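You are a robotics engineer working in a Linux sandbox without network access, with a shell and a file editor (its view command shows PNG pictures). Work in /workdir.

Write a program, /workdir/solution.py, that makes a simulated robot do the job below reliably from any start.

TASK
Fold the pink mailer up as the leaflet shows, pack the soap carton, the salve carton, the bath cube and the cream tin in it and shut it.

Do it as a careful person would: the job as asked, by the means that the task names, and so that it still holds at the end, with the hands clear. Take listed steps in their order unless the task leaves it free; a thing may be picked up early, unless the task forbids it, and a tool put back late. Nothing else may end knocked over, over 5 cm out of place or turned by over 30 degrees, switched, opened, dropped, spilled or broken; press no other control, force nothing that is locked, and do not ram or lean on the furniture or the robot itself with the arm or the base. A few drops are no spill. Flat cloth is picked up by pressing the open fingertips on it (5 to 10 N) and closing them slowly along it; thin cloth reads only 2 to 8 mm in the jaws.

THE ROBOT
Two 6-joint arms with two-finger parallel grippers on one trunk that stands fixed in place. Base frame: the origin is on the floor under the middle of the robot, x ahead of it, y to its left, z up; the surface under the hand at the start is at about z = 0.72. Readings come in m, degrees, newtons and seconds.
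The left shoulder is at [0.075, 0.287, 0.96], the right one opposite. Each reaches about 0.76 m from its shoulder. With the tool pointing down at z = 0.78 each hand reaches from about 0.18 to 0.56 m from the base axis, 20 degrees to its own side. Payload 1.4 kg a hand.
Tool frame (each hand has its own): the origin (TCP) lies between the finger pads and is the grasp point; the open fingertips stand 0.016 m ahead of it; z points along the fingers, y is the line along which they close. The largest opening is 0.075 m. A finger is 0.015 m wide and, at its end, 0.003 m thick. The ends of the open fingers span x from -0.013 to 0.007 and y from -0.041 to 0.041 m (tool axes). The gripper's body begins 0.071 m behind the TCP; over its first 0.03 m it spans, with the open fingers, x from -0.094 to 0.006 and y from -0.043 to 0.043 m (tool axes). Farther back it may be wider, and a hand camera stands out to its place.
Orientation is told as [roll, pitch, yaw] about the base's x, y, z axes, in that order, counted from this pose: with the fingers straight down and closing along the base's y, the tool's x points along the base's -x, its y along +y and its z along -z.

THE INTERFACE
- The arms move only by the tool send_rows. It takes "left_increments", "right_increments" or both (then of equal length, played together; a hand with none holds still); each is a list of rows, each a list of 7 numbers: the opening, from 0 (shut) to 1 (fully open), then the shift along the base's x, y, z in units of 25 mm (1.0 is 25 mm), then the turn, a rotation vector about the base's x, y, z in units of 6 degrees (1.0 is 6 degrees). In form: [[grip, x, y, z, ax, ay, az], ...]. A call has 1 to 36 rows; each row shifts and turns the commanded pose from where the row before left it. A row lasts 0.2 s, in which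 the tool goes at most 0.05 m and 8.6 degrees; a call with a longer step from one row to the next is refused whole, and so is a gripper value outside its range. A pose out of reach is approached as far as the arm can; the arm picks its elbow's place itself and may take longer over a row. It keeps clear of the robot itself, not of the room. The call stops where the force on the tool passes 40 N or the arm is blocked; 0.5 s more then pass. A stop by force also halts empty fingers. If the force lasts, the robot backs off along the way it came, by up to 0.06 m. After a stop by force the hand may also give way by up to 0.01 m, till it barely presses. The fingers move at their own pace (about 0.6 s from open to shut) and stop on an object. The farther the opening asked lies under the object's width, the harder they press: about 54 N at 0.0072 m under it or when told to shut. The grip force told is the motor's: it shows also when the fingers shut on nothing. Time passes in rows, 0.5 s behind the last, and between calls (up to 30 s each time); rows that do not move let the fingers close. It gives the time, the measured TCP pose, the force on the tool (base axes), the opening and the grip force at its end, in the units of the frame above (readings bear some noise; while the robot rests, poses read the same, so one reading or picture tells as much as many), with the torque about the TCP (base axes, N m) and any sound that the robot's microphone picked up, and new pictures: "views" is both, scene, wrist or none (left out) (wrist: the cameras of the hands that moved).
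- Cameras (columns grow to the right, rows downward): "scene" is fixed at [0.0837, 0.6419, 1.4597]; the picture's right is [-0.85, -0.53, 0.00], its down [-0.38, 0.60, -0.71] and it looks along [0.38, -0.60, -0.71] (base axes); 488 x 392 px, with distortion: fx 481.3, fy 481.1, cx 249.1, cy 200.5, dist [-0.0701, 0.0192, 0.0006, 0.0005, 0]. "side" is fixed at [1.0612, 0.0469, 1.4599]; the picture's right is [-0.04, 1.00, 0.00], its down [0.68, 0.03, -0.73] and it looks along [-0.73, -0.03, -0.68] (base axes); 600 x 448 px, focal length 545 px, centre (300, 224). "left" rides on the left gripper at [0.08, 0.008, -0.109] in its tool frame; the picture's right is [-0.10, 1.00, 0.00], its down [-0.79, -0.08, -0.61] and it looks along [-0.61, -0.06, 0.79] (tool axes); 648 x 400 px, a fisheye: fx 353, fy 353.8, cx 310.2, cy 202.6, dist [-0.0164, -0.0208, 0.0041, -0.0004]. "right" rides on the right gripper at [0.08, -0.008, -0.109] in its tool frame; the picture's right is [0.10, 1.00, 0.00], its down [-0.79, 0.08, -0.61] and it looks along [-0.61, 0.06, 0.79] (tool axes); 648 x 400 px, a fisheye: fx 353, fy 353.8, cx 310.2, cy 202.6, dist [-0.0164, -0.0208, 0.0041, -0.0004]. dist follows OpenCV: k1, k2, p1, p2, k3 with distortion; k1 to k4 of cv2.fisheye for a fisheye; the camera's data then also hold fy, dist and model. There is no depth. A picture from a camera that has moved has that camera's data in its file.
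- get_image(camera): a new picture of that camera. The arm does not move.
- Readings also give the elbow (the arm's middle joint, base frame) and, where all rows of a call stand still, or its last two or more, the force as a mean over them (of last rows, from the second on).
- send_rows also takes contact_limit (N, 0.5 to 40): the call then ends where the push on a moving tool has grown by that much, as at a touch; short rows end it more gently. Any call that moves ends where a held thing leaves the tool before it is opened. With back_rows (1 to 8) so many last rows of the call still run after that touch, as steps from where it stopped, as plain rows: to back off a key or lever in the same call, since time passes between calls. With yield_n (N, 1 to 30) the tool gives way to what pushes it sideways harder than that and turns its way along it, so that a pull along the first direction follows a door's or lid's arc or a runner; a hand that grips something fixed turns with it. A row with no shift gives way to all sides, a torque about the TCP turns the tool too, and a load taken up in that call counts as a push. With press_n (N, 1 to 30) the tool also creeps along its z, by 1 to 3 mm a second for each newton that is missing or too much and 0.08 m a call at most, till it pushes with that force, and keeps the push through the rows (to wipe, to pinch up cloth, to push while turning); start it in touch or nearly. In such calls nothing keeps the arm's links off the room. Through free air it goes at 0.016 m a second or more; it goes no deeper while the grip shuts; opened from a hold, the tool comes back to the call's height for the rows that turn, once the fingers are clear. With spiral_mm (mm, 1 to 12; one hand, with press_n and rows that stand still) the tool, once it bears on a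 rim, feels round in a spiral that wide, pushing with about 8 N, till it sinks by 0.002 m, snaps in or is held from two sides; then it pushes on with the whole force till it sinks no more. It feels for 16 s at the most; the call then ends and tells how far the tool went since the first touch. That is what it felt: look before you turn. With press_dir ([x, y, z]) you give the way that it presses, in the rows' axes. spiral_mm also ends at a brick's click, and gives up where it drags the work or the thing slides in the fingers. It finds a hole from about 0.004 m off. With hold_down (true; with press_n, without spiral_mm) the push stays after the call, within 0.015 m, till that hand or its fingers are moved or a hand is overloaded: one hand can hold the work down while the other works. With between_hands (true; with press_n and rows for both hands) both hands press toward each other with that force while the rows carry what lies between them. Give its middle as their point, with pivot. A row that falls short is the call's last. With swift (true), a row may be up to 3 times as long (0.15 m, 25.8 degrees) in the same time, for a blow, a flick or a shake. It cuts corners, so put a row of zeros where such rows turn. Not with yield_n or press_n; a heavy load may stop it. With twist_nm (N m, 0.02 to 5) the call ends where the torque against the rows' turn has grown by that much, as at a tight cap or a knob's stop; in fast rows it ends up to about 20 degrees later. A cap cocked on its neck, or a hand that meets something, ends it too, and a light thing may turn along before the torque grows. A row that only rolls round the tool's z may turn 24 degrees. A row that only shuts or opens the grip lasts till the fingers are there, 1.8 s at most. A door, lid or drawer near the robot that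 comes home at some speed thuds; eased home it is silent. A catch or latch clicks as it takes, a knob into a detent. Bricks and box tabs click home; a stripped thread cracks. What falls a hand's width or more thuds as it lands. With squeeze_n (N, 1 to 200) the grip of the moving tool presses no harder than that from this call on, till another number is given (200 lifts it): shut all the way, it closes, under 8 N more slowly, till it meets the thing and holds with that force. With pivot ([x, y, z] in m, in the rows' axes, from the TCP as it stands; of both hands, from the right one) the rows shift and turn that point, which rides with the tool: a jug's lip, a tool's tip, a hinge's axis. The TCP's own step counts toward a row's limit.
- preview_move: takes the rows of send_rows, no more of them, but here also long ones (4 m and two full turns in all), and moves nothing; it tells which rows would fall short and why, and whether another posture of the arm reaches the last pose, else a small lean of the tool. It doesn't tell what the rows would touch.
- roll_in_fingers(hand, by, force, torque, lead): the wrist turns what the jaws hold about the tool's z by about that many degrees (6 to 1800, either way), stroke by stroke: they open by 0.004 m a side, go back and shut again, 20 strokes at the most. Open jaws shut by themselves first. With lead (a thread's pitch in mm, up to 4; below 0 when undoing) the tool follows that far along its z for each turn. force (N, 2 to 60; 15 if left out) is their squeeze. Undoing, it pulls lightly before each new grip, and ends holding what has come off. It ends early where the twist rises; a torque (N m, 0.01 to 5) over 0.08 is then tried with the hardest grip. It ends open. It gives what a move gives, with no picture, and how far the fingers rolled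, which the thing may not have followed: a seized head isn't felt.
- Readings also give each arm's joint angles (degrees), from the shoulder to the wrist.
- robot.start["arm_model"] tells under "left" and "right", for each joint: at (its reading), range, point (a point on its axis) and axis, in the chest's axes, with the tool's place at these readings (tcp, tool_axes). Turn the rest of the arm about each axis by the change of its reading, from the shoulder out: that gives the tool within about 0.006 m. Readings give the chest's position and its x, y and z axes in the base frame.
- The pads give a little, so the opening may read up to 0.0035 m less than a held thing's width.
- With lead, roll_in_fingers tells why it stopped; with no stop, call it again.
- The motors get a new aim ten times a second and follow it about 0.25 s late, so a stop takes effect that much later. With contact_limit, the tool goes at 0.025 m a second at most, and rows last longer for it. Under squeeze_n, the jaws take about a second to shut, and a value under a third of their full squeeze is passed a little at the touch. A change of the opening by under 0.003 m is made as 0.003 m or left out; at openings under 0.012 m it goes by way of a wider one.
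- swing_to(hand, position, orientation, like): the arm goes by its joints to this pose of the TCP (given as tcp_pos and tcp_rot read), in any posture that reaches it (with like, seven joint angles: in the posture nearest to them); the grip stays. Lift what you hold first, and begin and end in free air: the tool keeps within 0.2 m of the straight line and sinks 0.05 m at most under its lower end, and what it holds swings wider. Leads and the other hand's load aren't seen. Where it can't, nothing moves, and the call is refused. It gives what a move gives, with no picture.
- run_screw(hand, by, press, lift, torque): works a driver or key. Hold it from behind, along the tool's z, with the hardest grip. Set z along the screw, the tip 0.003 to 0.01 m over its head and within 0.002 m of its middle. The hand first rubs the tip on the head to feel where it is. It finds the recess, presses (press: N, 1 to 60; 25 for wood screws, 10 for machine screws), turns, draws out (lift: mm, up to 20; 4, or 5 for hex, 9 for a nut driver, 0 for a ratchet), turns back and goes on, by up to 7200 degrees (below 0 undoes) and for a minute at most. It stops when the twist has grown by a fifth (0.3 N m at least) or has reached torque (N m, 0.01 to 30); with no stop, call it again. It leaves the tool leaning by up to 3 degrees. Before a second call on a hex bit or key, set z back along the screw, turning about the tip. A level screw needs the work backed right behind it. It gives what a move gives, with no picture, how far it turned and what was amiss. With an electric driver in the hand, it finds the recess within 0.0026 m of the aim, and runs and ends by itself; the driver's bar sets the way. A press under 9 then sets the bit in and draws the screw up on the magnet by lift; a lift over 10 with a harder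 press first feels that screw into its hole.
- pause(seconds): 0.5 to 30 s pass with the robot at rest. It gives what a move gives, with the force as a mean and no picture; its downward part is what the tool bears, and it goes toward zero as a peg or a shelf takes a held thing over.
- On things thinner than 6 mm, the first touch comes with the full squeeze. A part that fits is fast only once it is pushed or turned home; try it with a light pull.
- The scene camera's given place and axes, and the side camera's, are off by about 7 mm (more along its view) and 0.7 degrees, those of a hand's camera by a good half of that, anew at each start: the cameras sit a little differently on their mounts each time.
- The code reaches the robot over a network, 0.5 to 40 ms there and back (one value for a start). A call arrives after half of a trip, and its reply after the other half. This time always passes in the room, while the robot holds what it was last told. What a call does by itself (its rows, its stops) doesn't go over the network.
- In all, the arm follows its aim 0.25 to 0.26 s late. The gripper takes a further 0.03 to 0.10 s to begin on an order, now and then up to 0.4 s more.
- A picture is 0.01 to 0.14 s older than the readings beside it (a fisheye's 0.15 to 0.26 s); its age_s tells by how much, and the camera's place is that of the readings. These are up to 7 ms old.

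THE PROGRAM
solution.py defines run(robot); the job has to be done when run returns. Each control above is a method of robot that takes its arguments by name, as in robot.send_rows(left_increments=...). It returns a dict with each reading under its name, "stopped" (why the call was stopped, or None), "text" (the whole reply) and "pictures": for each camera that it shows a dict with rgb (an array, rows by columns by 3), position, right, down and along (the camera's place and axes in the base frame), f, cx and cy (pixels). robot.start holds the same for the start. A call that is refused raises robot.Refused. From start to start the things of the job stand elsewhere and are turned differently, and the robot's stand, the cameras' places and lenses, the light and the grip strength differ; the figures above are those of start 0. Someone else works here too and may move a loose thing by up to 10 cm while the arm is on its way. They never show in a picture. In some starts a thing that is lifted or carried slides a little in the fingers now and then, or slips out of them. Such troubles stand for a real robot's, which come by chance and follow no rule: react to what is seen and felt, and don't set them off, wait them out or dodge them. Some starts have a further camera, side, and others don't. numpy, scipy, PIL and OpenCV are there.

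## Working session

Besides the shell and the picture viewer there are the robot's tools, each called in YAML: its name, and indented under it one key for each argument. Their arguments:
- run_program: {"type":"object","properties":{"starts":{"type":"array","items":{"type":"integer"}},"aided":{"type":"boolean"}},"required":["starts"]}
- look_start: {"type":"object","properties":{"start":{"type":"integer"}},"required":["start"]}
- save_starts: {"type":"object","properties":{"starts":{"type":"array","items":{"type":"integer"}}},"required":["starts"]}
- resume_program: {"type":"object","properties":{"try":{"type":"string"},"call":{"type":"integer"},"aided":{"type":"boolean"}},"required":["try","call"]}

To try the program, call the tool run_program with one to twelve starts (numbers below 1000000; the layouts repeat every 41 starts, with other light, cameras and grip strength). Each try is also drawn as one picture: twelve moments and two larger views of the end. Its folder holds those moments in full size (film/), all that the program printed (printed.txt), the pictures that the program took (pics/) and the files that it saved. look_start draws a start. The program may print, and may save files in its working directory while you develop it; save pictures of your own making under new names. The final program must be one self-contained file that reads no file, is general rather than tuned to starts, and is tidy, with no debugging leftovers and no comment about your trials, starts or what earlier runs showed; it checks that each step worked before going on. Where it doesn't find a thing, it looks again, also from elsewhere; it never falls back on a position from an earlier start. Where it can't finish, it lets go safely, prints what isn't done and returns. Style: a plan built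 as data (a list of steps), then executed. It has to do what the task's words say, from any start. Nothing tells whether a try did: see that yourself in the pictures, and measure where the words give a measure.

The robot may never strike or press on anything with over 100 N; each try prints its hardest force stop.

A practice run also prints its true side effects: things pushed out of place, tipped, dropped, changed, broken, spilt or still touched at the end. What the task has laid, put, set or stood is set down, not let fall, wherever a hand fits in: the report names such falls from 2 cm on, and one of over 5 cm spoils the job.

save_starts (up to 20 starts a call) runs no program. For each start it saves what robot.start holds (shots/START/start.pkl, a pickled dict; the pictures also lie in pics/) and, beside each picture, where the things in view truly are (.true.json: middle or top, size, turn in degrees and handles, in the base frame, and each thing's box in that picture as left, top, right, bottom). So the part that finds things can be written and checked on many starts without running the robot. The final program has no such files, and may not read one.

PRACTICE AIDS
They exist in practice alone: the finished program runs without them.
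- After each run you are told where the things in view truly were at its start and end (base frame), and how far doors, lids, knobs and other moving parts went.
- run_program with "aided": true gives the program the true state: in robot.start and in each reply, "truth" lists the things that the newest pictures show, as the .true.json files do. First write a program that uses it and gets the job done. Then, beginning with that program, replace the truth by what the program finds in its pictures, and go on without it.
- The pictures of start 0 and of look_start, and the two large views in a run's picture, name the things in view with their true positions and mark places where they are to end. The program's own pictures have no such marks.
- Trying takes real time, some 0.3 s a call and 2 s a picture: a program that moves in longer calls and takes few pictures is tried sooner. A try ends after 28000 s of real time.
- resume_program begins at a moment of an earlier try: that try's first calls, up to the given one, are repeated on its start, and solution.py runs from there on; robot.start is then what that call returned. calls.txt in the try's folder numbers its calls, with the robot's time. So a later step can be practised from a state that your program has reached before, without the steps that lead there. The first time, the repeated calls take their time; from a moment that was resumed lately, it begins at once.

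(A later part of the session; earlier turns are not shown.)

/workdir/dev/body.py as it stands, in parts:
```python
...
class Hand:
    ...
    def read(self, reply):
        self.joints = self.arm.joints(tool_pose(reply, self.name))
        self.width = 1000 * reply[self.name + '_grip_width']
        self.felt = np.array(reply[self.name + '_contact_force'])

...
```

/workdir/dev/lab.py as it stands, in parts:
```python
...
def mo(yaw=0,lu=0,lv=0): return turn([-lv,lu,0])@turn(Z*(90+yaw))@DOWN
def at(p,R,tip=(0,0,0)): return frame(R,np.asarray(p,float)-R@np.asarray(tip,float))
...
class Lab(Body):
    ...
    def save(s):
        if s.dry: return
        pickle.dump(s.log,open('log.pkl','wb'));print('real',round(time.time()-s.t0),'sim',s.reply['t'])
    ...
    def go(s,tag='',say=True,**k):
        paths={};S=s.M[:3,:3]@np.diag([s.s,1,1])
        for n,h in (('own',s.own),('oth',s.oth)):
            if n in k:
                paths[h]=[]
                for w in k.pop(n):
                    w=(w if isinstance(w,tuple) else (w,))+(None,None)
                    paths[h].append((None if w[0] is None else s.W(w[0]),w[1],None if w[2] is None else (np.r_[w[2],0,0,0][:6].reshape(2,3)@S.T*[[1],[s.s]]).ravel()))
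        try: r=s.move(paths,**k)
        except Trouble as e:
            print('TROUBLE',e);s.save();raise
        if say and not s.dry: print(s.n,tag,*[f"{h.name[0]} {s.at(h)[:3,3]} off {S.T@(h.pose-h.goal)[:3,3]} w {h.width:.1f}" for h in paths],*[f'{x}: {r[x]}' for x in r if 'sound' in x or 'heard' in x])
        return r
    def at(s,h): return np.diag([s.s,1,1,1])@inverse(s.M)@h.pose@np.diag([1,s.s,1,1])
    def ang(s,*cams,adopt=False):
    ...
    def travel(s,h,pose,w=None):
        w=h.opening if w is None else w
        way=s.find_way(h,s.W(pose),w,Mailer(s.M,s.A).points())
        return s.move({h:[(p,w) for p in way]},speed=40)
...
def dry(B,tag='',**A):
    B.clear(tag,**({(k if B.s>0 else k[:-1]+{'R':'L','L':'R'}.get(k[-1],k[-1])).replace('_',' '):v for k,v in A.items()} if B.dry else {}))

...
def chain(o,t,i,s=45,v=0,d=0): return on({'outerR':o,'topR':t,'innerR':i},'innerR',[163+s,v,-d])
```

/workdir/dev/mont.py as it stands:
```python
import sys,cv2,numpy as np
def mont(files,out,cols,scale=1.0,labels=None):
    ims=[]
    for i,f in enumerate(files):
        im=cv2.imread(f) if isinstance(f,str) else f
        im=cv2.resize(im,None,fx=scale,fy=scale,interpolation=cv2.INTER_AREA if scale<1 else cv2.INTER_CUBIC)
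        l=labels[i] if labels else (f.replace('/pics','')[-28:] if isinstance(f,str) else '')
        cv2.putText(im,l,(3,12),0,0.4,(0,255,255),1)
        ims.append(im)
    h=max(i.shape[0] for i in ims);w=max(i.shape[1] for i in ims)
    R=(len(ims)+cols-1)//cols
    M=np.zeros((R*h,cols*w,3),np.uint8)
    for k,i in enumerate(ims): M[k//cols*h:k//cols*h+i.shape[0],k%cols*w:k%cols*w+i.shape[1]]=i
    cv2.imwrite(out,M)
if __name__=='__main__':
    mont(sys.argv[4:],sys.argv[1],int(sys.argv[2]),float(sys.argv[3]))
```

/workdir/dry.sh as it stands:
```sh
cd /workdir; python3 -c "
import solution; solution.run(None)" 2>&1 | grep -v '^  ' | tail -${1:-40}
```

resume_program:
  try: "056_start37"
  call: 116
  aided: true

```text
start 37: the program ran to its end; ended at 301 s after 25 calls; force stops 0; side effects: parcel left side is still touched; picture: runs/057_start37/film.png
truly, at the start (base frame, m): pink mailer middle [0.366, -0.018, 0.721], turned -85.0 degrees; soap carton middle [0.311, 0.261, 0.73], turned -88.0 degrees; pink mailer inside top [0.37, -0.017, 0.723], turned -85.0 degrees; salve carton middle [0.319, -0.34, 0.73], turned -75.0 degrees; bath cube middle [0.396, 0.298, 0.731], turned -88.0 degrees; cream tin middle [0.391, -0.326, 0.729], turned -92.0 degrees; pink mailer left outer wall middle [0.354, 0.109, 0.721], turned to -0.0 degrees (shut 90.0, open 0.0); pink mailer left wall top middle [0.351, 0.141, 0.721], turned to 0.0 degrees (shut 90.0, open 0.0); pink mailer left front ear middle [0.274, 0.092, 0.721], turned to -0.0 degrees (shut 90.0, open 0.0); pink mailer right inner wall middle [0.384, -0.209, 0.721], turned to 0.0 degrees (shut 90.0, open 0.0); pink mailer right wall top middle [0.381, -0.177, 0.721],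 turned to 0.0 degrees (shut 90.0, open 0.0); pink mailer left inner wall middle [0.348, 0.173, 0.721], turned to 0.0 degrees (shut 90.0, open 0.0); pink mailer right front ear middle [0.296, -0.144, 0.721], turned to -0.0 degrees (shut 90.0, open 0.0); pink mailer right outer wall middle [0.378, -0.145, 0.721], turned to -0.0 degrees (shut 90.0, open 0.0); pink mailer left back ear middle [0.436, 0.108, 0.721], turned to 0.0 degrees (shut 90.0, open 0.0); pink mailer front wall middle [0.284, -0.026, 0.721], turned to 0.0 degrees (shut 90.0, open 0.0)
truly, at the end (base frame, m): pink mailer middle [0.379, 0.0, 0.722], turned -86.0 degrees; soap carton middle [0.311, 0.261, 0.73], turned -88.0 degrees; pink mailer inside top [0.383, 0.0, 0.723], turned -86.0 degrees; salve carton middle [0.319, -0.34, 0.73], turned -75.0 degrees; bath cube middle [0.396, 0.298, 0.731], turned -88.0 degrees; cream tin middle [0.391, -0.326, 0.729], turned -92.0 degrees; pink mailer left wall top middle [0.367, 0.159, 0.722], turned to 1.3 degrees (shut 90.0, open 0.0); pink mailer left outer wall middle [0.369, 0.127, 0.721], turned to -0.0 degrees (shut 90.0, open 0.0); pink mailer left inner wall middle [0.365, 0.191, 0.722], turned to 0.0 degrees (shut 90.0, open 0.0); pink mailer left front ear middle [0.304, 0.113, 0.747], turned to -1.2 degrees (shut 90.0, open 0.0); pink mailer right inner wall middle [0.391, -0.161, 0.789], turned to 15.8 degrees (shut 90.0, open 0.0); pink mailer left back ear middle [0.436, 0.123, 0.747], turned to -3.9 degrees (shut 90.0, open 0.0); pink mailer right wall top middle [0.39, -0.144, 0.762], turned to 1.4 degrees (shut 90.0, open 0.0); pink mailer right outer wall middle [0.388, -0.12, 0.741], turned to 41.5 degrees (shut 90.0, open 0.0); pink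 mailer right lid wing middle [0.482, -0.101, 0.825], turned to -0.0 degrees (shut 90.0, open 0.0); pink mailer right front ear middle [0.342, -0.102, 0.756], turned to 80.1 degrees (shut 90.0, open 0.0)
truly, parts that move: pink mailer left outer wall turns from 90 (shut) to 0 (open) degrees: -0 at the start, -0 to 2.4 on the way, -0 at the end; pink mailer left wall top turns from 90 (shut) to 0 (open) degrees: 0 at the start, 0 to 1.5 on the way, 1.3 at the end; pink mailer left front ear turns from 90 (shut) to 0 (open) degrees: -0 at the start, -1.2 to -0 on the way, -1.2 at the end; pink mailer right inner wall turns from 90 (shut) to 0 (open) degrees: 0 at the start, 0 to 37.4 on the way, 15.8 at the end; pink mailer right wall top turns from 90 (shut) to 0 (open) degrees: 0 at the start, -0.5 to 9.1 on the way, 1.4 at the end; pink mailer left inner wall turns from 90 (shut) to 0 (open) degrees: 0 at the start, 0 to 0 on the way, 0 at the end; pink mailer right front ear turns from 90 (shut) to 0 (open) degrees: -0 at the start, -0 to 88.6 on the way, 80.1 at the end; pink mailer right outer wall turns from 90 (shut) to 0 (open) degrees: -0 at the start, -0 to 88.1 on the way, 41.5 at the end
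118 set [159.8 -26.5   3.4] [231.3 -26.4   0.1] w 71.6 0.2 119 shut [166.  -26.4   2.8] [225.7 -26.4   0.1] w 59.7 5.1 120 load [166.7 -27.4   1.8] [226.3 -27.2  -0.5] w 59.7 6.1 121 grip [167.1 -27.    1.9] [226.4 -26.8  -0.4] w 59.3 9.5 122 top [165.5 -26.7   3. ] [211.1 -26.6  34.7] w 55.6 9.9     123 at [ 3.  -0.2] 0 z0.722 t0 {'innerR': 37.4, 'front earR': 87.3, 'back earR': 94.4}
    126 at [ 2.  -0.1] 0 z0.722 t0 {'innerR': 13.6, 'front earR': 80.2}
129 in r [202.6  -0.7  19.3] off [2.2 0.3 0.6] w 35.6
131 o25 r [179.5   0.3  73.8] off [ 3.8  1.6 -1. ] w 35.7
    132 at [ 2.  -0.1] 0 z0.729 t4 {'outerL': 2.4, 'innerR': 22.4, 'topR': 5.9, 'outerR': 12.3, 'back earR': 81.0}
133 o50 r [148.8   0.1 104.5] off [ 6.4  1.9 -0.5] w 35.7
    134 at [ 2.  -0.1] 0 z0.728 t3 {'innerR': 27.8, 'topR': 9.1, 'outerR': 34.6}
135 o75 r [102.8  -0.3 119.8] off [5.2 1.8 0.5] w 35.6
    136 at [ 2.  -0.1] 0 z0.725 t2 {'innerR': 26.2, 'outerR': 65.8}
137 o90 r [ 66.7  -0.8 116.5] off [4.3 1.5 1.2] w 35.6
    138 at [ 2.  -0.1] 0 z0.723 t1 {'outerR': 88.1, 'front earR': 88.6, 'back earR': 88.6}
139 off r [184.6  -1.6 114.6] off [0.8 0.1 0.8] w 35.6
    141 at [ 2.  -0.1] 0 z0.722 t0 {'innerR': 15.8, 'topR': 1.4, 'outerR': 41.5, 'front earR': 80.1}
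real 60 sim 300.9
```

```bash
cd /workdir; python3 - <<'E'
s=open('dev/lab.py').read()
s=s.replace("*[f'{x}: {r[x]}' for x in r if 'sound' in x or 'heard' in x])\n","*[])\n        for x in r:\n            if not x.startswith(('left','right','chest')) and x not in ('t','text','stopped','truth','pictures'): print('  !!',s.n,x,r[x])\n")
open('dev/lab.py','w').write(s)
E
cat > solution.py <<'E'
import sys; sys.path.insert(0,'/workdir/dev')
from lab import *
def run(robot):
    B=Lab(robot,resume=('057_start37',141));B.s=1
    w=60;v=0;lv=-28;tip=lambda w:(0,w/2,0)
    B.travel(B.own,at(chain(41,1,16,42,v,14),mo(0,42,-20),tip(w)),w);dry(B)
    for o,t,i,lu,w,d in ((42,1,17,42,60,3),(70,8,22,35,60,3),(90,15,28,25,60,3),(92,35,37,18,60,2),(92,50,44,12,60,0),(92,65,57,6,50,0),(91,80,70,0,34,0),(90,88,82,0,20,0)):
        B.go(f'{o} {t} {i}',own=[(at(chain(o,t,i,42,v,d),mo(0,lu,lv),tip(w)),w,[-.5,0,-.7*(t>40)])],speed=6,say=o>80);dry(B,t,outerR=o,topR=t,innerR=i)
        if o>80: B.ang('right')
    B.go('shut',own=[(at([95,v,17],mo(0,0,lv)),0,[0,0,0])],wait=5,squeeze_n=15);B.ang('right','side','left')
    B.save()
E
./dry.sh | sed 's/l m.*| r m/r m/'
```

```text
 r m44 z42 bar61  | hands 241 lead [42, 7]
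1 r m40 z48 bar61 innerR:0 | hands 229 lead [42, 4]
8 r m39 z82 bar61 innerR:-0 | hands 173 lead [42, 7]
15 r m42 z89 bar61 innerR:-0 | hands 129 lead [42, 4]
35 r m45 z77 bar61 outerR:12 topR:12 innerR:-1 | hands 107 lead [42, 4]
50 r m48 z65 bar61 outerR:9 innerR:-1 | hands 92 lead [42, 6]
65 r m50 z52 bar60 front earR:4 back earR:9 outerR:6 topR:9 innerR:-1 | hands 89 lead [42, 6]
80 r m53 z43 bar59 front earR:-1 back earR:7 outerR:4 topR:4 innerR:-1 | hands 94 lead [42, 6]
88 r m51 z37 bar60 front earR:-1 back earR:6 outerR:3 topR:3 innerR:-0 | hands 94 lead [42, 8]
```

resume_program:
  try: "057_start37"
  call: 141
  aided: true

```text
start 37: the program ran to its end; ended at 319 s after 19 calls; force stops 0; side effects: parcel right side is still touched; parcel right inner is still touched; parcel left side is still touched; picture: runs/058_start37/film.png
truly, at the start (base frame, m): pink mailer middle [0.366, -0.018, 0.721], turned -85.0 degrees; soap carton middle [0.311, 0.261, 0.73], turned -88.0 degrees; pink mailer inside top [0.37, -0.017, 0.723], turned -85.0 degrees; salve carton middle [0.319, -0.34, 0.73], turned -75.0 degrees; bath cube middle [0.396, 0.298, 0.731], turned -88.0 degrees; cream tin middle [0.391, -0.326, 0.729], turned -92.0 degrees; pink mailer left outer wall middle [0.354, 0.109, 0.721], turned to -0.0 degrees (shut 90.0, open 0.0); pink mailer left wall top middle [0.351, 0.141, 0.721], turned to 0.0 degrees (shut 90.0, open 0.0); pink mailer left front ear middle [0.274, 0.092, 0.721], turned to -0.0 degrees (shut 90.0, open 0.0); pink mailer right inner wall middle [0.384, -0.209, 0.721], turned to 0.0 degrees (shut 90.0, open 0.0); pink mailer right wall top middle [0.381, -0.177, 0.721], turned to 0.0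 degrees (shut 90.0, open 0.0); pink mailer left inner wall middle [0.348, 0.173, 0.721], turned to 0.0 degrees (shut 90.0, open 0.0); pink mailer right front ear middle [0.296, -0.144, 0.721], turned to -0.0 degrees (shut 90.0, open 0.0); pink mailer right outer wall middle [0.378, -0.145, 0.721], turned to -0.0 degrees (shut 90.0, open 0.0); pink mailer left back ear middle [0.436, 0.108, 0.721], turned to 0.0 degrees (shut 90.0, open 0.0); pink mailer front wall middle [0.284, -0.026, 0.721], turned to 0.0 degrees (shut 90.0, open 0.0)
truly, at the end (base frame, m): pink mailer middle [0.38, 0.0, 0.721], turned -85.0 degrees; soap carton middle [0.311, 0.261, 0.73], turned -88.0 degrees; pink mailer inside top [0.384, 0.001, 0.723], turned -85.0 degrees; salve carton middle [0.319, -0.34, 0.73], turned -75.0 degrees; bath cube middle [0.396, 0.298, 0.731], turned -88.0 degrees; cream tin middle [0.391, -0.326, 0.729], turned -92.0 degrees; pink mailer right wall top middle [0.388, -0.094, 0.783], turned to 22.0 degrees (shut 90.0, open 0.0); pink mailer right inner wall middle [0.387, -0.073, 0.765], turned to 112.7 degrees (shut 90.0, open 0.0); pink mailer left wall top middle [0.367, 0.16, 0.722], turned to 1.3 degrees (shut 90.0, open 0.0); pink mailer right outer wall middle [0.388, -0.097, 0.751], turned to 91.9 degrees (shut 90.0, open 0.0); pink mailer left outer wall middle [0.37, 0.127, 0.721], turned to -0.0 degrees (shut 90.0, open 0.0); pink mailer right front ear middle [0.344, -0.096, 0.756], turned to 94.8 degrees (shut 90.0, open 0.0); pink mailer left inner wall middle [0.364, 0.191, 0.722], turned to 0.0 degrees (shut 90.0, open 0.0); pink mailer left front ear middle [0.305, 0.113, 0.747], turned to -1.2 degrees (shut 90.0, open 0.0); pink mailer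 left back ear middle [0.437, 0.124, 0.746], turned to -3.9 degrees (shut 90.0, open 0.0); pink mailer front wall middle [0.315, -0.005, 0.748], turned to 65.8 degrees (shut 90.0, open 0.0)
truly, parts that move: pink mailer left outer wall turns from 90 (shut) to 0 (open) degrees: -0 at the start, -0 to 2.4 on the way, -0 at the end; pink mailer left wall top turns from 90 (shut) to 0 (open) degrees: 0 at the start, 0 to 1.5 on the way, 1.3 at the end; pink mailer left front ear turns from 90 (shut) to 0 (open) degrees: -0 at the start, -1.2 to -0 on the way, -1.2 at the end; pink mailer right inner wall turns from 90 (shut) to 0 (open) degrees: 0 at the start, 0 to 114.1 on the way, 112.7 at the end; pink mailer right wall top turns from 90 (shut) to 0 (open) degrees: 0 at the start, -0.5 to 53.6 on the way, 22 at the end; pink mailer left inner wall turns from 90 (shut) to 0 (open) degrees: 0 at the start, 0 to 0 on the way, 0 at the end; pink mailer right front ear turns from 90 (shut) to 0 (open) degrees: -0 at the start, -0 to 114.2 on the way, 94.8 at the end; pink mailer right outer wall turns from 90 (shut) to 0 (open) degrees: -0 at the start, -0 to 98.5 on the way, 91.9 at the end
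145 90 15 28 r [101.6   2.3  87.4] off [ 3.3 -0.8  0.1] w 59.5
    146 at [0. 0.] 0 z0.722 t0 {'innerR': 25.9, 'topR': 8.2, 'outerR': 92.9, 'front earR': 96.5, 'back earR': 97.3}
147 92 35 37 r [83.   1.5 72.3] off [ 1.6 -0.7  1.7] w 59.5
    148 at [0. 0.] 0 z0.721 t0 {'topR': 24.6, 'innerR': 37.2, 'outerR': 97.7, 'front earR': 108.2, 'back earR': 110.7}
149 92 50 44 r [78.8  0.9 57.9] off [ 0.3 -0.6  3.5] w 59.5
    150 at [0. 0.] 0 z0.721 t0 {'topR': 47.4, 'innerR': 39.0, 'front earR': 111.6, 'back earR': 113.5}
151 92 65 57 r [71.   4.6 47.5] off [-8.4  3.9 10.4] w 49.8
    152 at [0. 0.] 0 z0.721 t0 {'topR': 53.6, 'innerR': 49.5, 'front earR': 114.2, 'back earR': 116.1}
153 91 80 70 r [73.6  5.  47. ] off [-12.5   5.   22.7] w 39.3
    154 at [0. 0.] 0 z0.721 t0 {'topR': 13.4, 'innerR': 99.2, 'front earR': 109.5, 'back earR': 111.8}
155 90 88 82 r [77.9  7.2 46.8] off [-15.1   7.2  28.3] w 37.1
    156 at [0.1 1. ] 1 z0.721 t0 {'topR': 3.6, 'innerR': 111.2, 'outerR': 96.9, 'front earR': 105.5, 'back earR': 107.6}
157 shut r [80.2  8.2 45.4] off [-14.8   8.2  28.4] w 35.0
    160 at [0.1 1. ] 1 z0.721 t0 {'topR': 20.1, 'innerR': 112.9, 'outerR': 92.4, 'front earR': 96.1, 'back earR': 96.2}
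real 40 sim 318.6
```

```bash
cd /workdir; f=($(ls runs/058_start37/pics/*.png)); python3 dev/mont.py /tmp/a.png 2 1 ${f[2]} ${f[4]} ${f[6]} ${f[8]}
```

```text
(no output)
```

View /tmp/a.png

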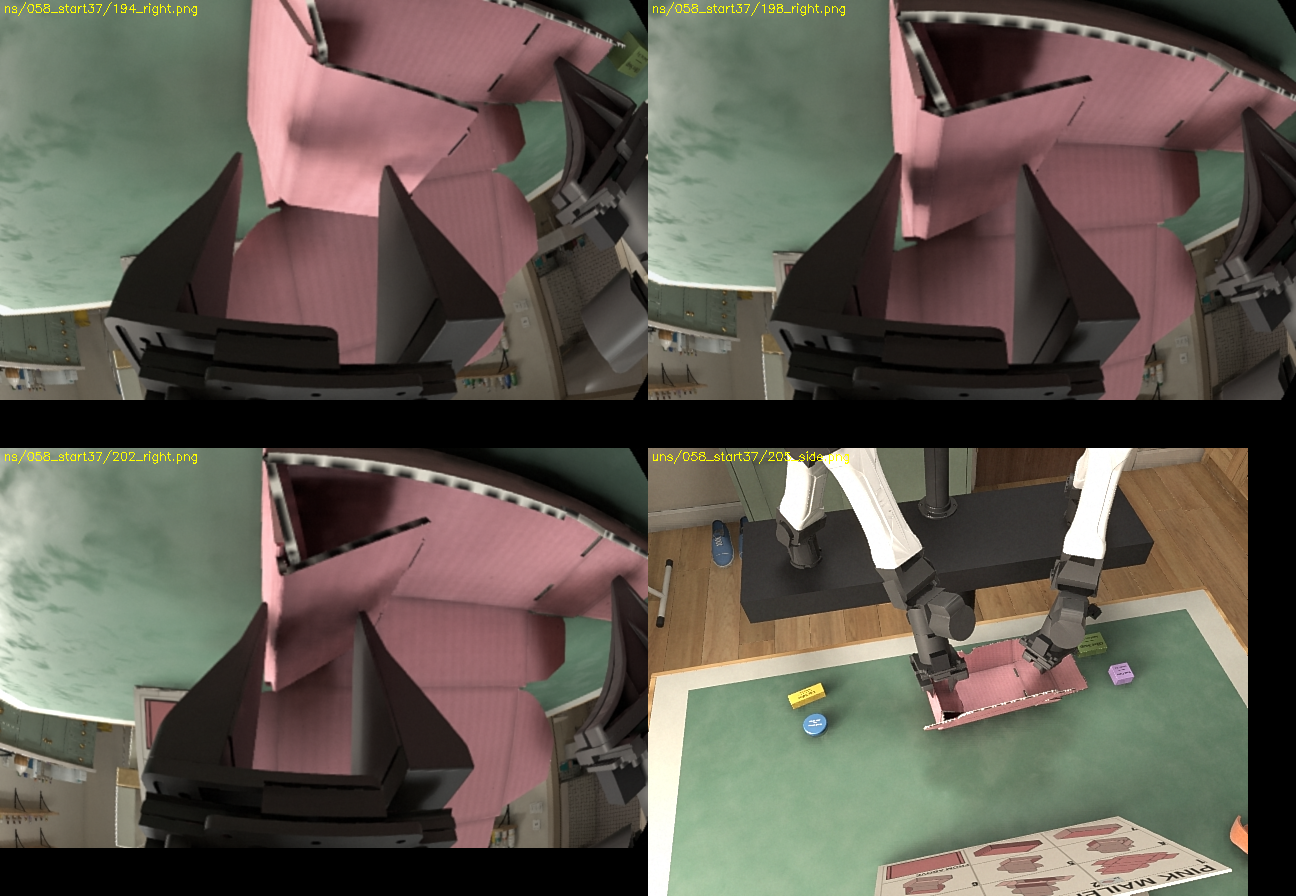

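```bash
cd /workdir; ls; wc -l dev/*.py; cat dev/geo.py; cat dev/model.py
```

```text
dev
dry.sh
pics
runs
shots
solution.py
start0
  246 dev/body.py
   38 dev/cal0.py
   24 dev/cal1.py
   31 dev/cam.py
   68 dev/fit0.py
  102 dev/geo.py
   66 dev/kin.py
  177 dev/lab.py
   11 dev/ls.py
  107 dev/model.py
   16 dev/mont.py
   68 dev/off.py
   17 dev/parts.py
  108 dev/rig.py
 1079 total
import math
import cv2
import numpy as np
from scipy.spatial.transform import Rotation

# ---------------------------------------------------------------- geometry
# Lengths are in millimetres and angles in degrees throughout.

DOWN = np.diag([-1.0, 1.0, -1.0])
X, Y, Z = np.eye(3)


def unit(v):
    v = np.asarray(v, float)
    return v / (np.linalg.norm(v, axis=-1, keepdims=True) + 1e-12)


def turn(vector):
    """Rotation matrix of a rotation vector."""
    return cv2.Rodrigues(np.radians(np.asarray(vector, float)))[0]


def turn_of(matrix):
    return Rotation.from_matrix(matrix).as_rotvec(degrees=True)


def frame(rotation=np.eye(3), origin=(0, 0, 0)):
    pose = np.eye(4)
    pose[:3, :3], pose[:3, 3] = rotation, origin
    return pose


def inverse(pose):
    return frame(pose[:3, :3].T, -pose[:3, :3].T @ pose[:3, 3])


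def carry(pose, points):
    return np.asarray(points, float) @ pose[:3, :3].T + pose[:3, 3]


def about(point, vector):
    """The rigid motion that turns about an axis through a point."""
    rotation, point = turn(vector), np.asarray(point, float)
    return frame(rotation, point - rotation @ point)


def nudge(six):
    return frame(turn(six[3:6]), six[:3])


def blend(a, b, share):
    rotation = turn(share * turn_of(b[:3, :3] @ a[:3, :3].T)) @ a[:3, :3]
    return frame(rotation, a[:3, 3] + share * (b[:3, 3] - a[:3, 3]))


def wrap(angle, period=360.0):
    return (angle + period / 2) % period - period / 2


def camera_pose(picture):
    u, _, vt = np.linalg.svd(np.array([picture['right'], picture['down'], picture['along']], float).T)
    return frame(u @ vt, 1000 * np.asarray(picture['position'], float))


def project(picture, pose, points):
    """Pixels of points for a camera at that pose; NaN where they cannot be seen."""
    p = (np.asarray(points, float) - pose[:3, 3]) @ pose[:3, :3]
    k = picture.get('dist')
    radius = np.hypot(p[..., 0], p[..., 1]) + 1e-9
    angle = np.arctan2(radius, p[..., 2])
    if picture.get('model') == 'fisheye':
        a = np.minimum(angle, 1.45)
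        s = a * a
        scale = a * (1 + s * (k[0] + s * (k[1] + s * (k[2] + s * k[3])))) / radius
        x, y = p[..., 0] * scale, p[..., 1] * scale
    else:
        scale = np.tan(np.minimum(angle, 0.95)) / radius
        x, y = p[..., 0] * scale, p[..., 1] * scale
        if k is not None:
            s = x * x + y * y
            gain = 1 + s * (k[0] + s * (k[1] + s * k[4]))
            x, y = (x * gain + 2 * k[2] * x * y + k[3] * (s + 2 * x * x),
                    y * gain + k[2] * (s + 2 * y * y) + 2 * k[3] * x * y)
    return np.stack([picture['f'] * x + picture['cx'], picture.get('fy', picture['f']) * y + picture['cy']], -1)


def rays(picture, pose, pixels):
    """Directions of the lines of sight through pixels."""
    pixels = np.asarray(pixels, float).reshape(-1, 1, 2)
    lens = np.array([[picture['f'], 0, picture['cx']], [0, picture.get('fy', picture['f']), picture['cy']], [0, 0, 1]])
    k = picture.get('dist')
    if picture.get('model') == 'fisheye':
        flat = cv2.fisheye.undistortPoints(pixels, lens, np.asarray(k, float))
    else:
        flat = cv2.undistortPoints(pixels, lens, None if k is None else np.asarray(k, float))
    flat = flat.reshape(-1, 2)
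    return unit(np.c_[flat, np.ones(len(flat))]) @ pose[:3, :3].T


def sample(image, pixels, border=0):
    pixels = np.asarray(pixels, np.float32)
    return cv2.remap(image, pixels[..., 0], pixels[..., 1], cv2.INTER_LINEAR, borderValue=border)
from geo import *

# ---------------------------------------------------------------- the mailer
# Its frame: the origin is on the table under the middle of the bottom, x points
# to its right side, y to its back, z up.

CARD = 2.7


def mirrored(half):
    return half + [(-x, y) for x, y in reversed(half) if x]


def arc(x, y, radius, begin, end, count=5):
    return [(x + radius * math.cos(a), y + radius * math.sin(a)) for a in np.radians(np.linspace(begin, end, count))]


def die_cut():
    """Panels as name: (parent, point of the crease, its axis, outline in the flat blank)."""
    panels = {
        'bottom': (None, (0, 0), Z, mirrored([(98.3, -54), (98.3, 54)])),
        'front': ('bottom', (0, -54), -X, mirrored(arc(0, -112, 11, 90, 0) + [(95, -112), (95, -54)])),
        'back': ('bottom', (0, 54), X, mirrored([(95, 54), (95, 111.7)])),
        'lid': ('back', (0, 111.7), X, mirrored([(87, 111.7), (87, 216.2)])),
        'tuck': ('lid', (0, 216.2), X, mirrored([(82, 216.2)] + arc(64, 249.3, 18, 0, 90))),
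    }
    ear = [(95, 57), (145, 57), (145, 96), (120, 110), (95, 110)]
    wing = [(87, 115), (103, 119), (118, 131), (130, 147.5), (136, 161), (136, 192), (87, 211)]
    inner = [(163, 51), (219.7, 50), (219.7, 39), (222.3, 37), (222.3, 20), (219.7, 18)]
    inner += [(x, -y) for x, y in reversed(inner)]
    for side, s in (('R', 1), ('L', -1)):
        def own(points, sy=1):
            return [(s * x, sy * y) for x, y in points]
        panels.update({
            'front ear' + side: ('front', (s * 95, 0), -s * Y, own(ear, -1)),
            'back ear' + side: ('back', (s * 95, 0), -s * Y, own(ear)),
            'outer' + side: ('bottom', (s * 98.3, 0), -s * Y, own([(98.3, -55.3), (156.3, -55.3), (156.3, 55.3), (98.3, 55.3)])),
            'top' + side: ('outer' + side, (s * 156.3, 0), -s * Y, own([(156.3, -51), (163, -51), (163, 51), (156.3, 51)])),
            'inner' + side: ('top' + side, (s * 163, 0), -s * Y, own(inner)),
            'wing' + side: ('lid', (s * 87, 0), -s * Y, own(wing)),
        })
    return panels


PANELS = die_cut()
NAMES = list(PANELS)


def panel_poses(angles):
    """The motion of each panel out of the flat blank, in the mailer's frame."""
    poses = {'bottom': np.eye(4)}
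    for name, (parent, point, axis, _) in PANELS.items():
        if parent:
            poses[name] = poses[parent] @ about((*point, CARD / 2), axis * angles.get(name, 0.0))
    return poses


def rims(step=5.0):
    """Points along the rims of both faces of each panel: place, direction, panel, and the faces' loops."""
    places, directions, owners, loops = [], [], [], []
    for index, (_, _, _, outline) in enumerate(PANELS.values()):
        corners = np.array(outline, float)
        ring, along = [], []
        for a, b in zip(corners, np.roll(corners, -1, 0)):
            count = max(1, round(np.linalg.norm(b - a) / step))
            for share in (np.arange(count) + 0.5) / count:
                ring.append(a + share * (b - a))
                along.append(unit(b - a))
        for height in (0.0, CARD):
            places += [(*p, height) for p in ring]
            directions += [(*d, 0.0) for d in along]
            owners += [index] * len(ring)
        dense = np.concatenate([np.linspace(a, b, max(1, round(np.linalg.norm(b - a) / 12)), endpoint=False)
                                for a, b in zip(corners, np.roll(corners, -1, 0))])
        loops += [(index, np.c_[dense, np.full(len(dense), height)]) for height in (0.0, CARD / 2, CARD)]
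    return np.array(places), np.array(directions), np.array(owners), loops


RIM, RIM_ALONG, RIM_OWNER, FACES = rims()


def inside(outline, points):
    corners = np.array(outline, np.float32)
    return np.array([cv2.pointPolygonTest(corners, (float(x), float(y)), False) > 0 for x, y in points])


def cloud(index, step=7.0):
    """Points that cover a panel's middle plane."""
    outline = np.array(PANELS[NAMES[index]][3])
    grid = np.stack(np.meshgrid(*(np.arange(a, b, step) for a, b in zip(outline.min(0) + 3, outline.max(0)))), -1)
    grid = grid.reshape(-1, 2)
    flat = np.concatenate([grid[inside(outline, grid)], RIM[(RIM_OWNER == index) & (RIM[:, 2] == 0), :2]])
    return np.c_[flat, np.full(len(flat), CARD / 2)]


CLOUDS = {name: cloud(index) for index, name in enumerate(NAMES)}


class Mailer:
    """Where the mailer is thought to be, and how far its creases are bent."""

    def __init__(self, pose, angles=None):
        self.pose, self.angles = pose, dict.fromkeys(NAMES[1:], 0.0) | (angles or {})

    def points(self):
        poses = panel_poses(self.angles)
        return np.concatenate([carry(self.pose @ poses[name], CLOUDS[name]) for name in NAMES])
```

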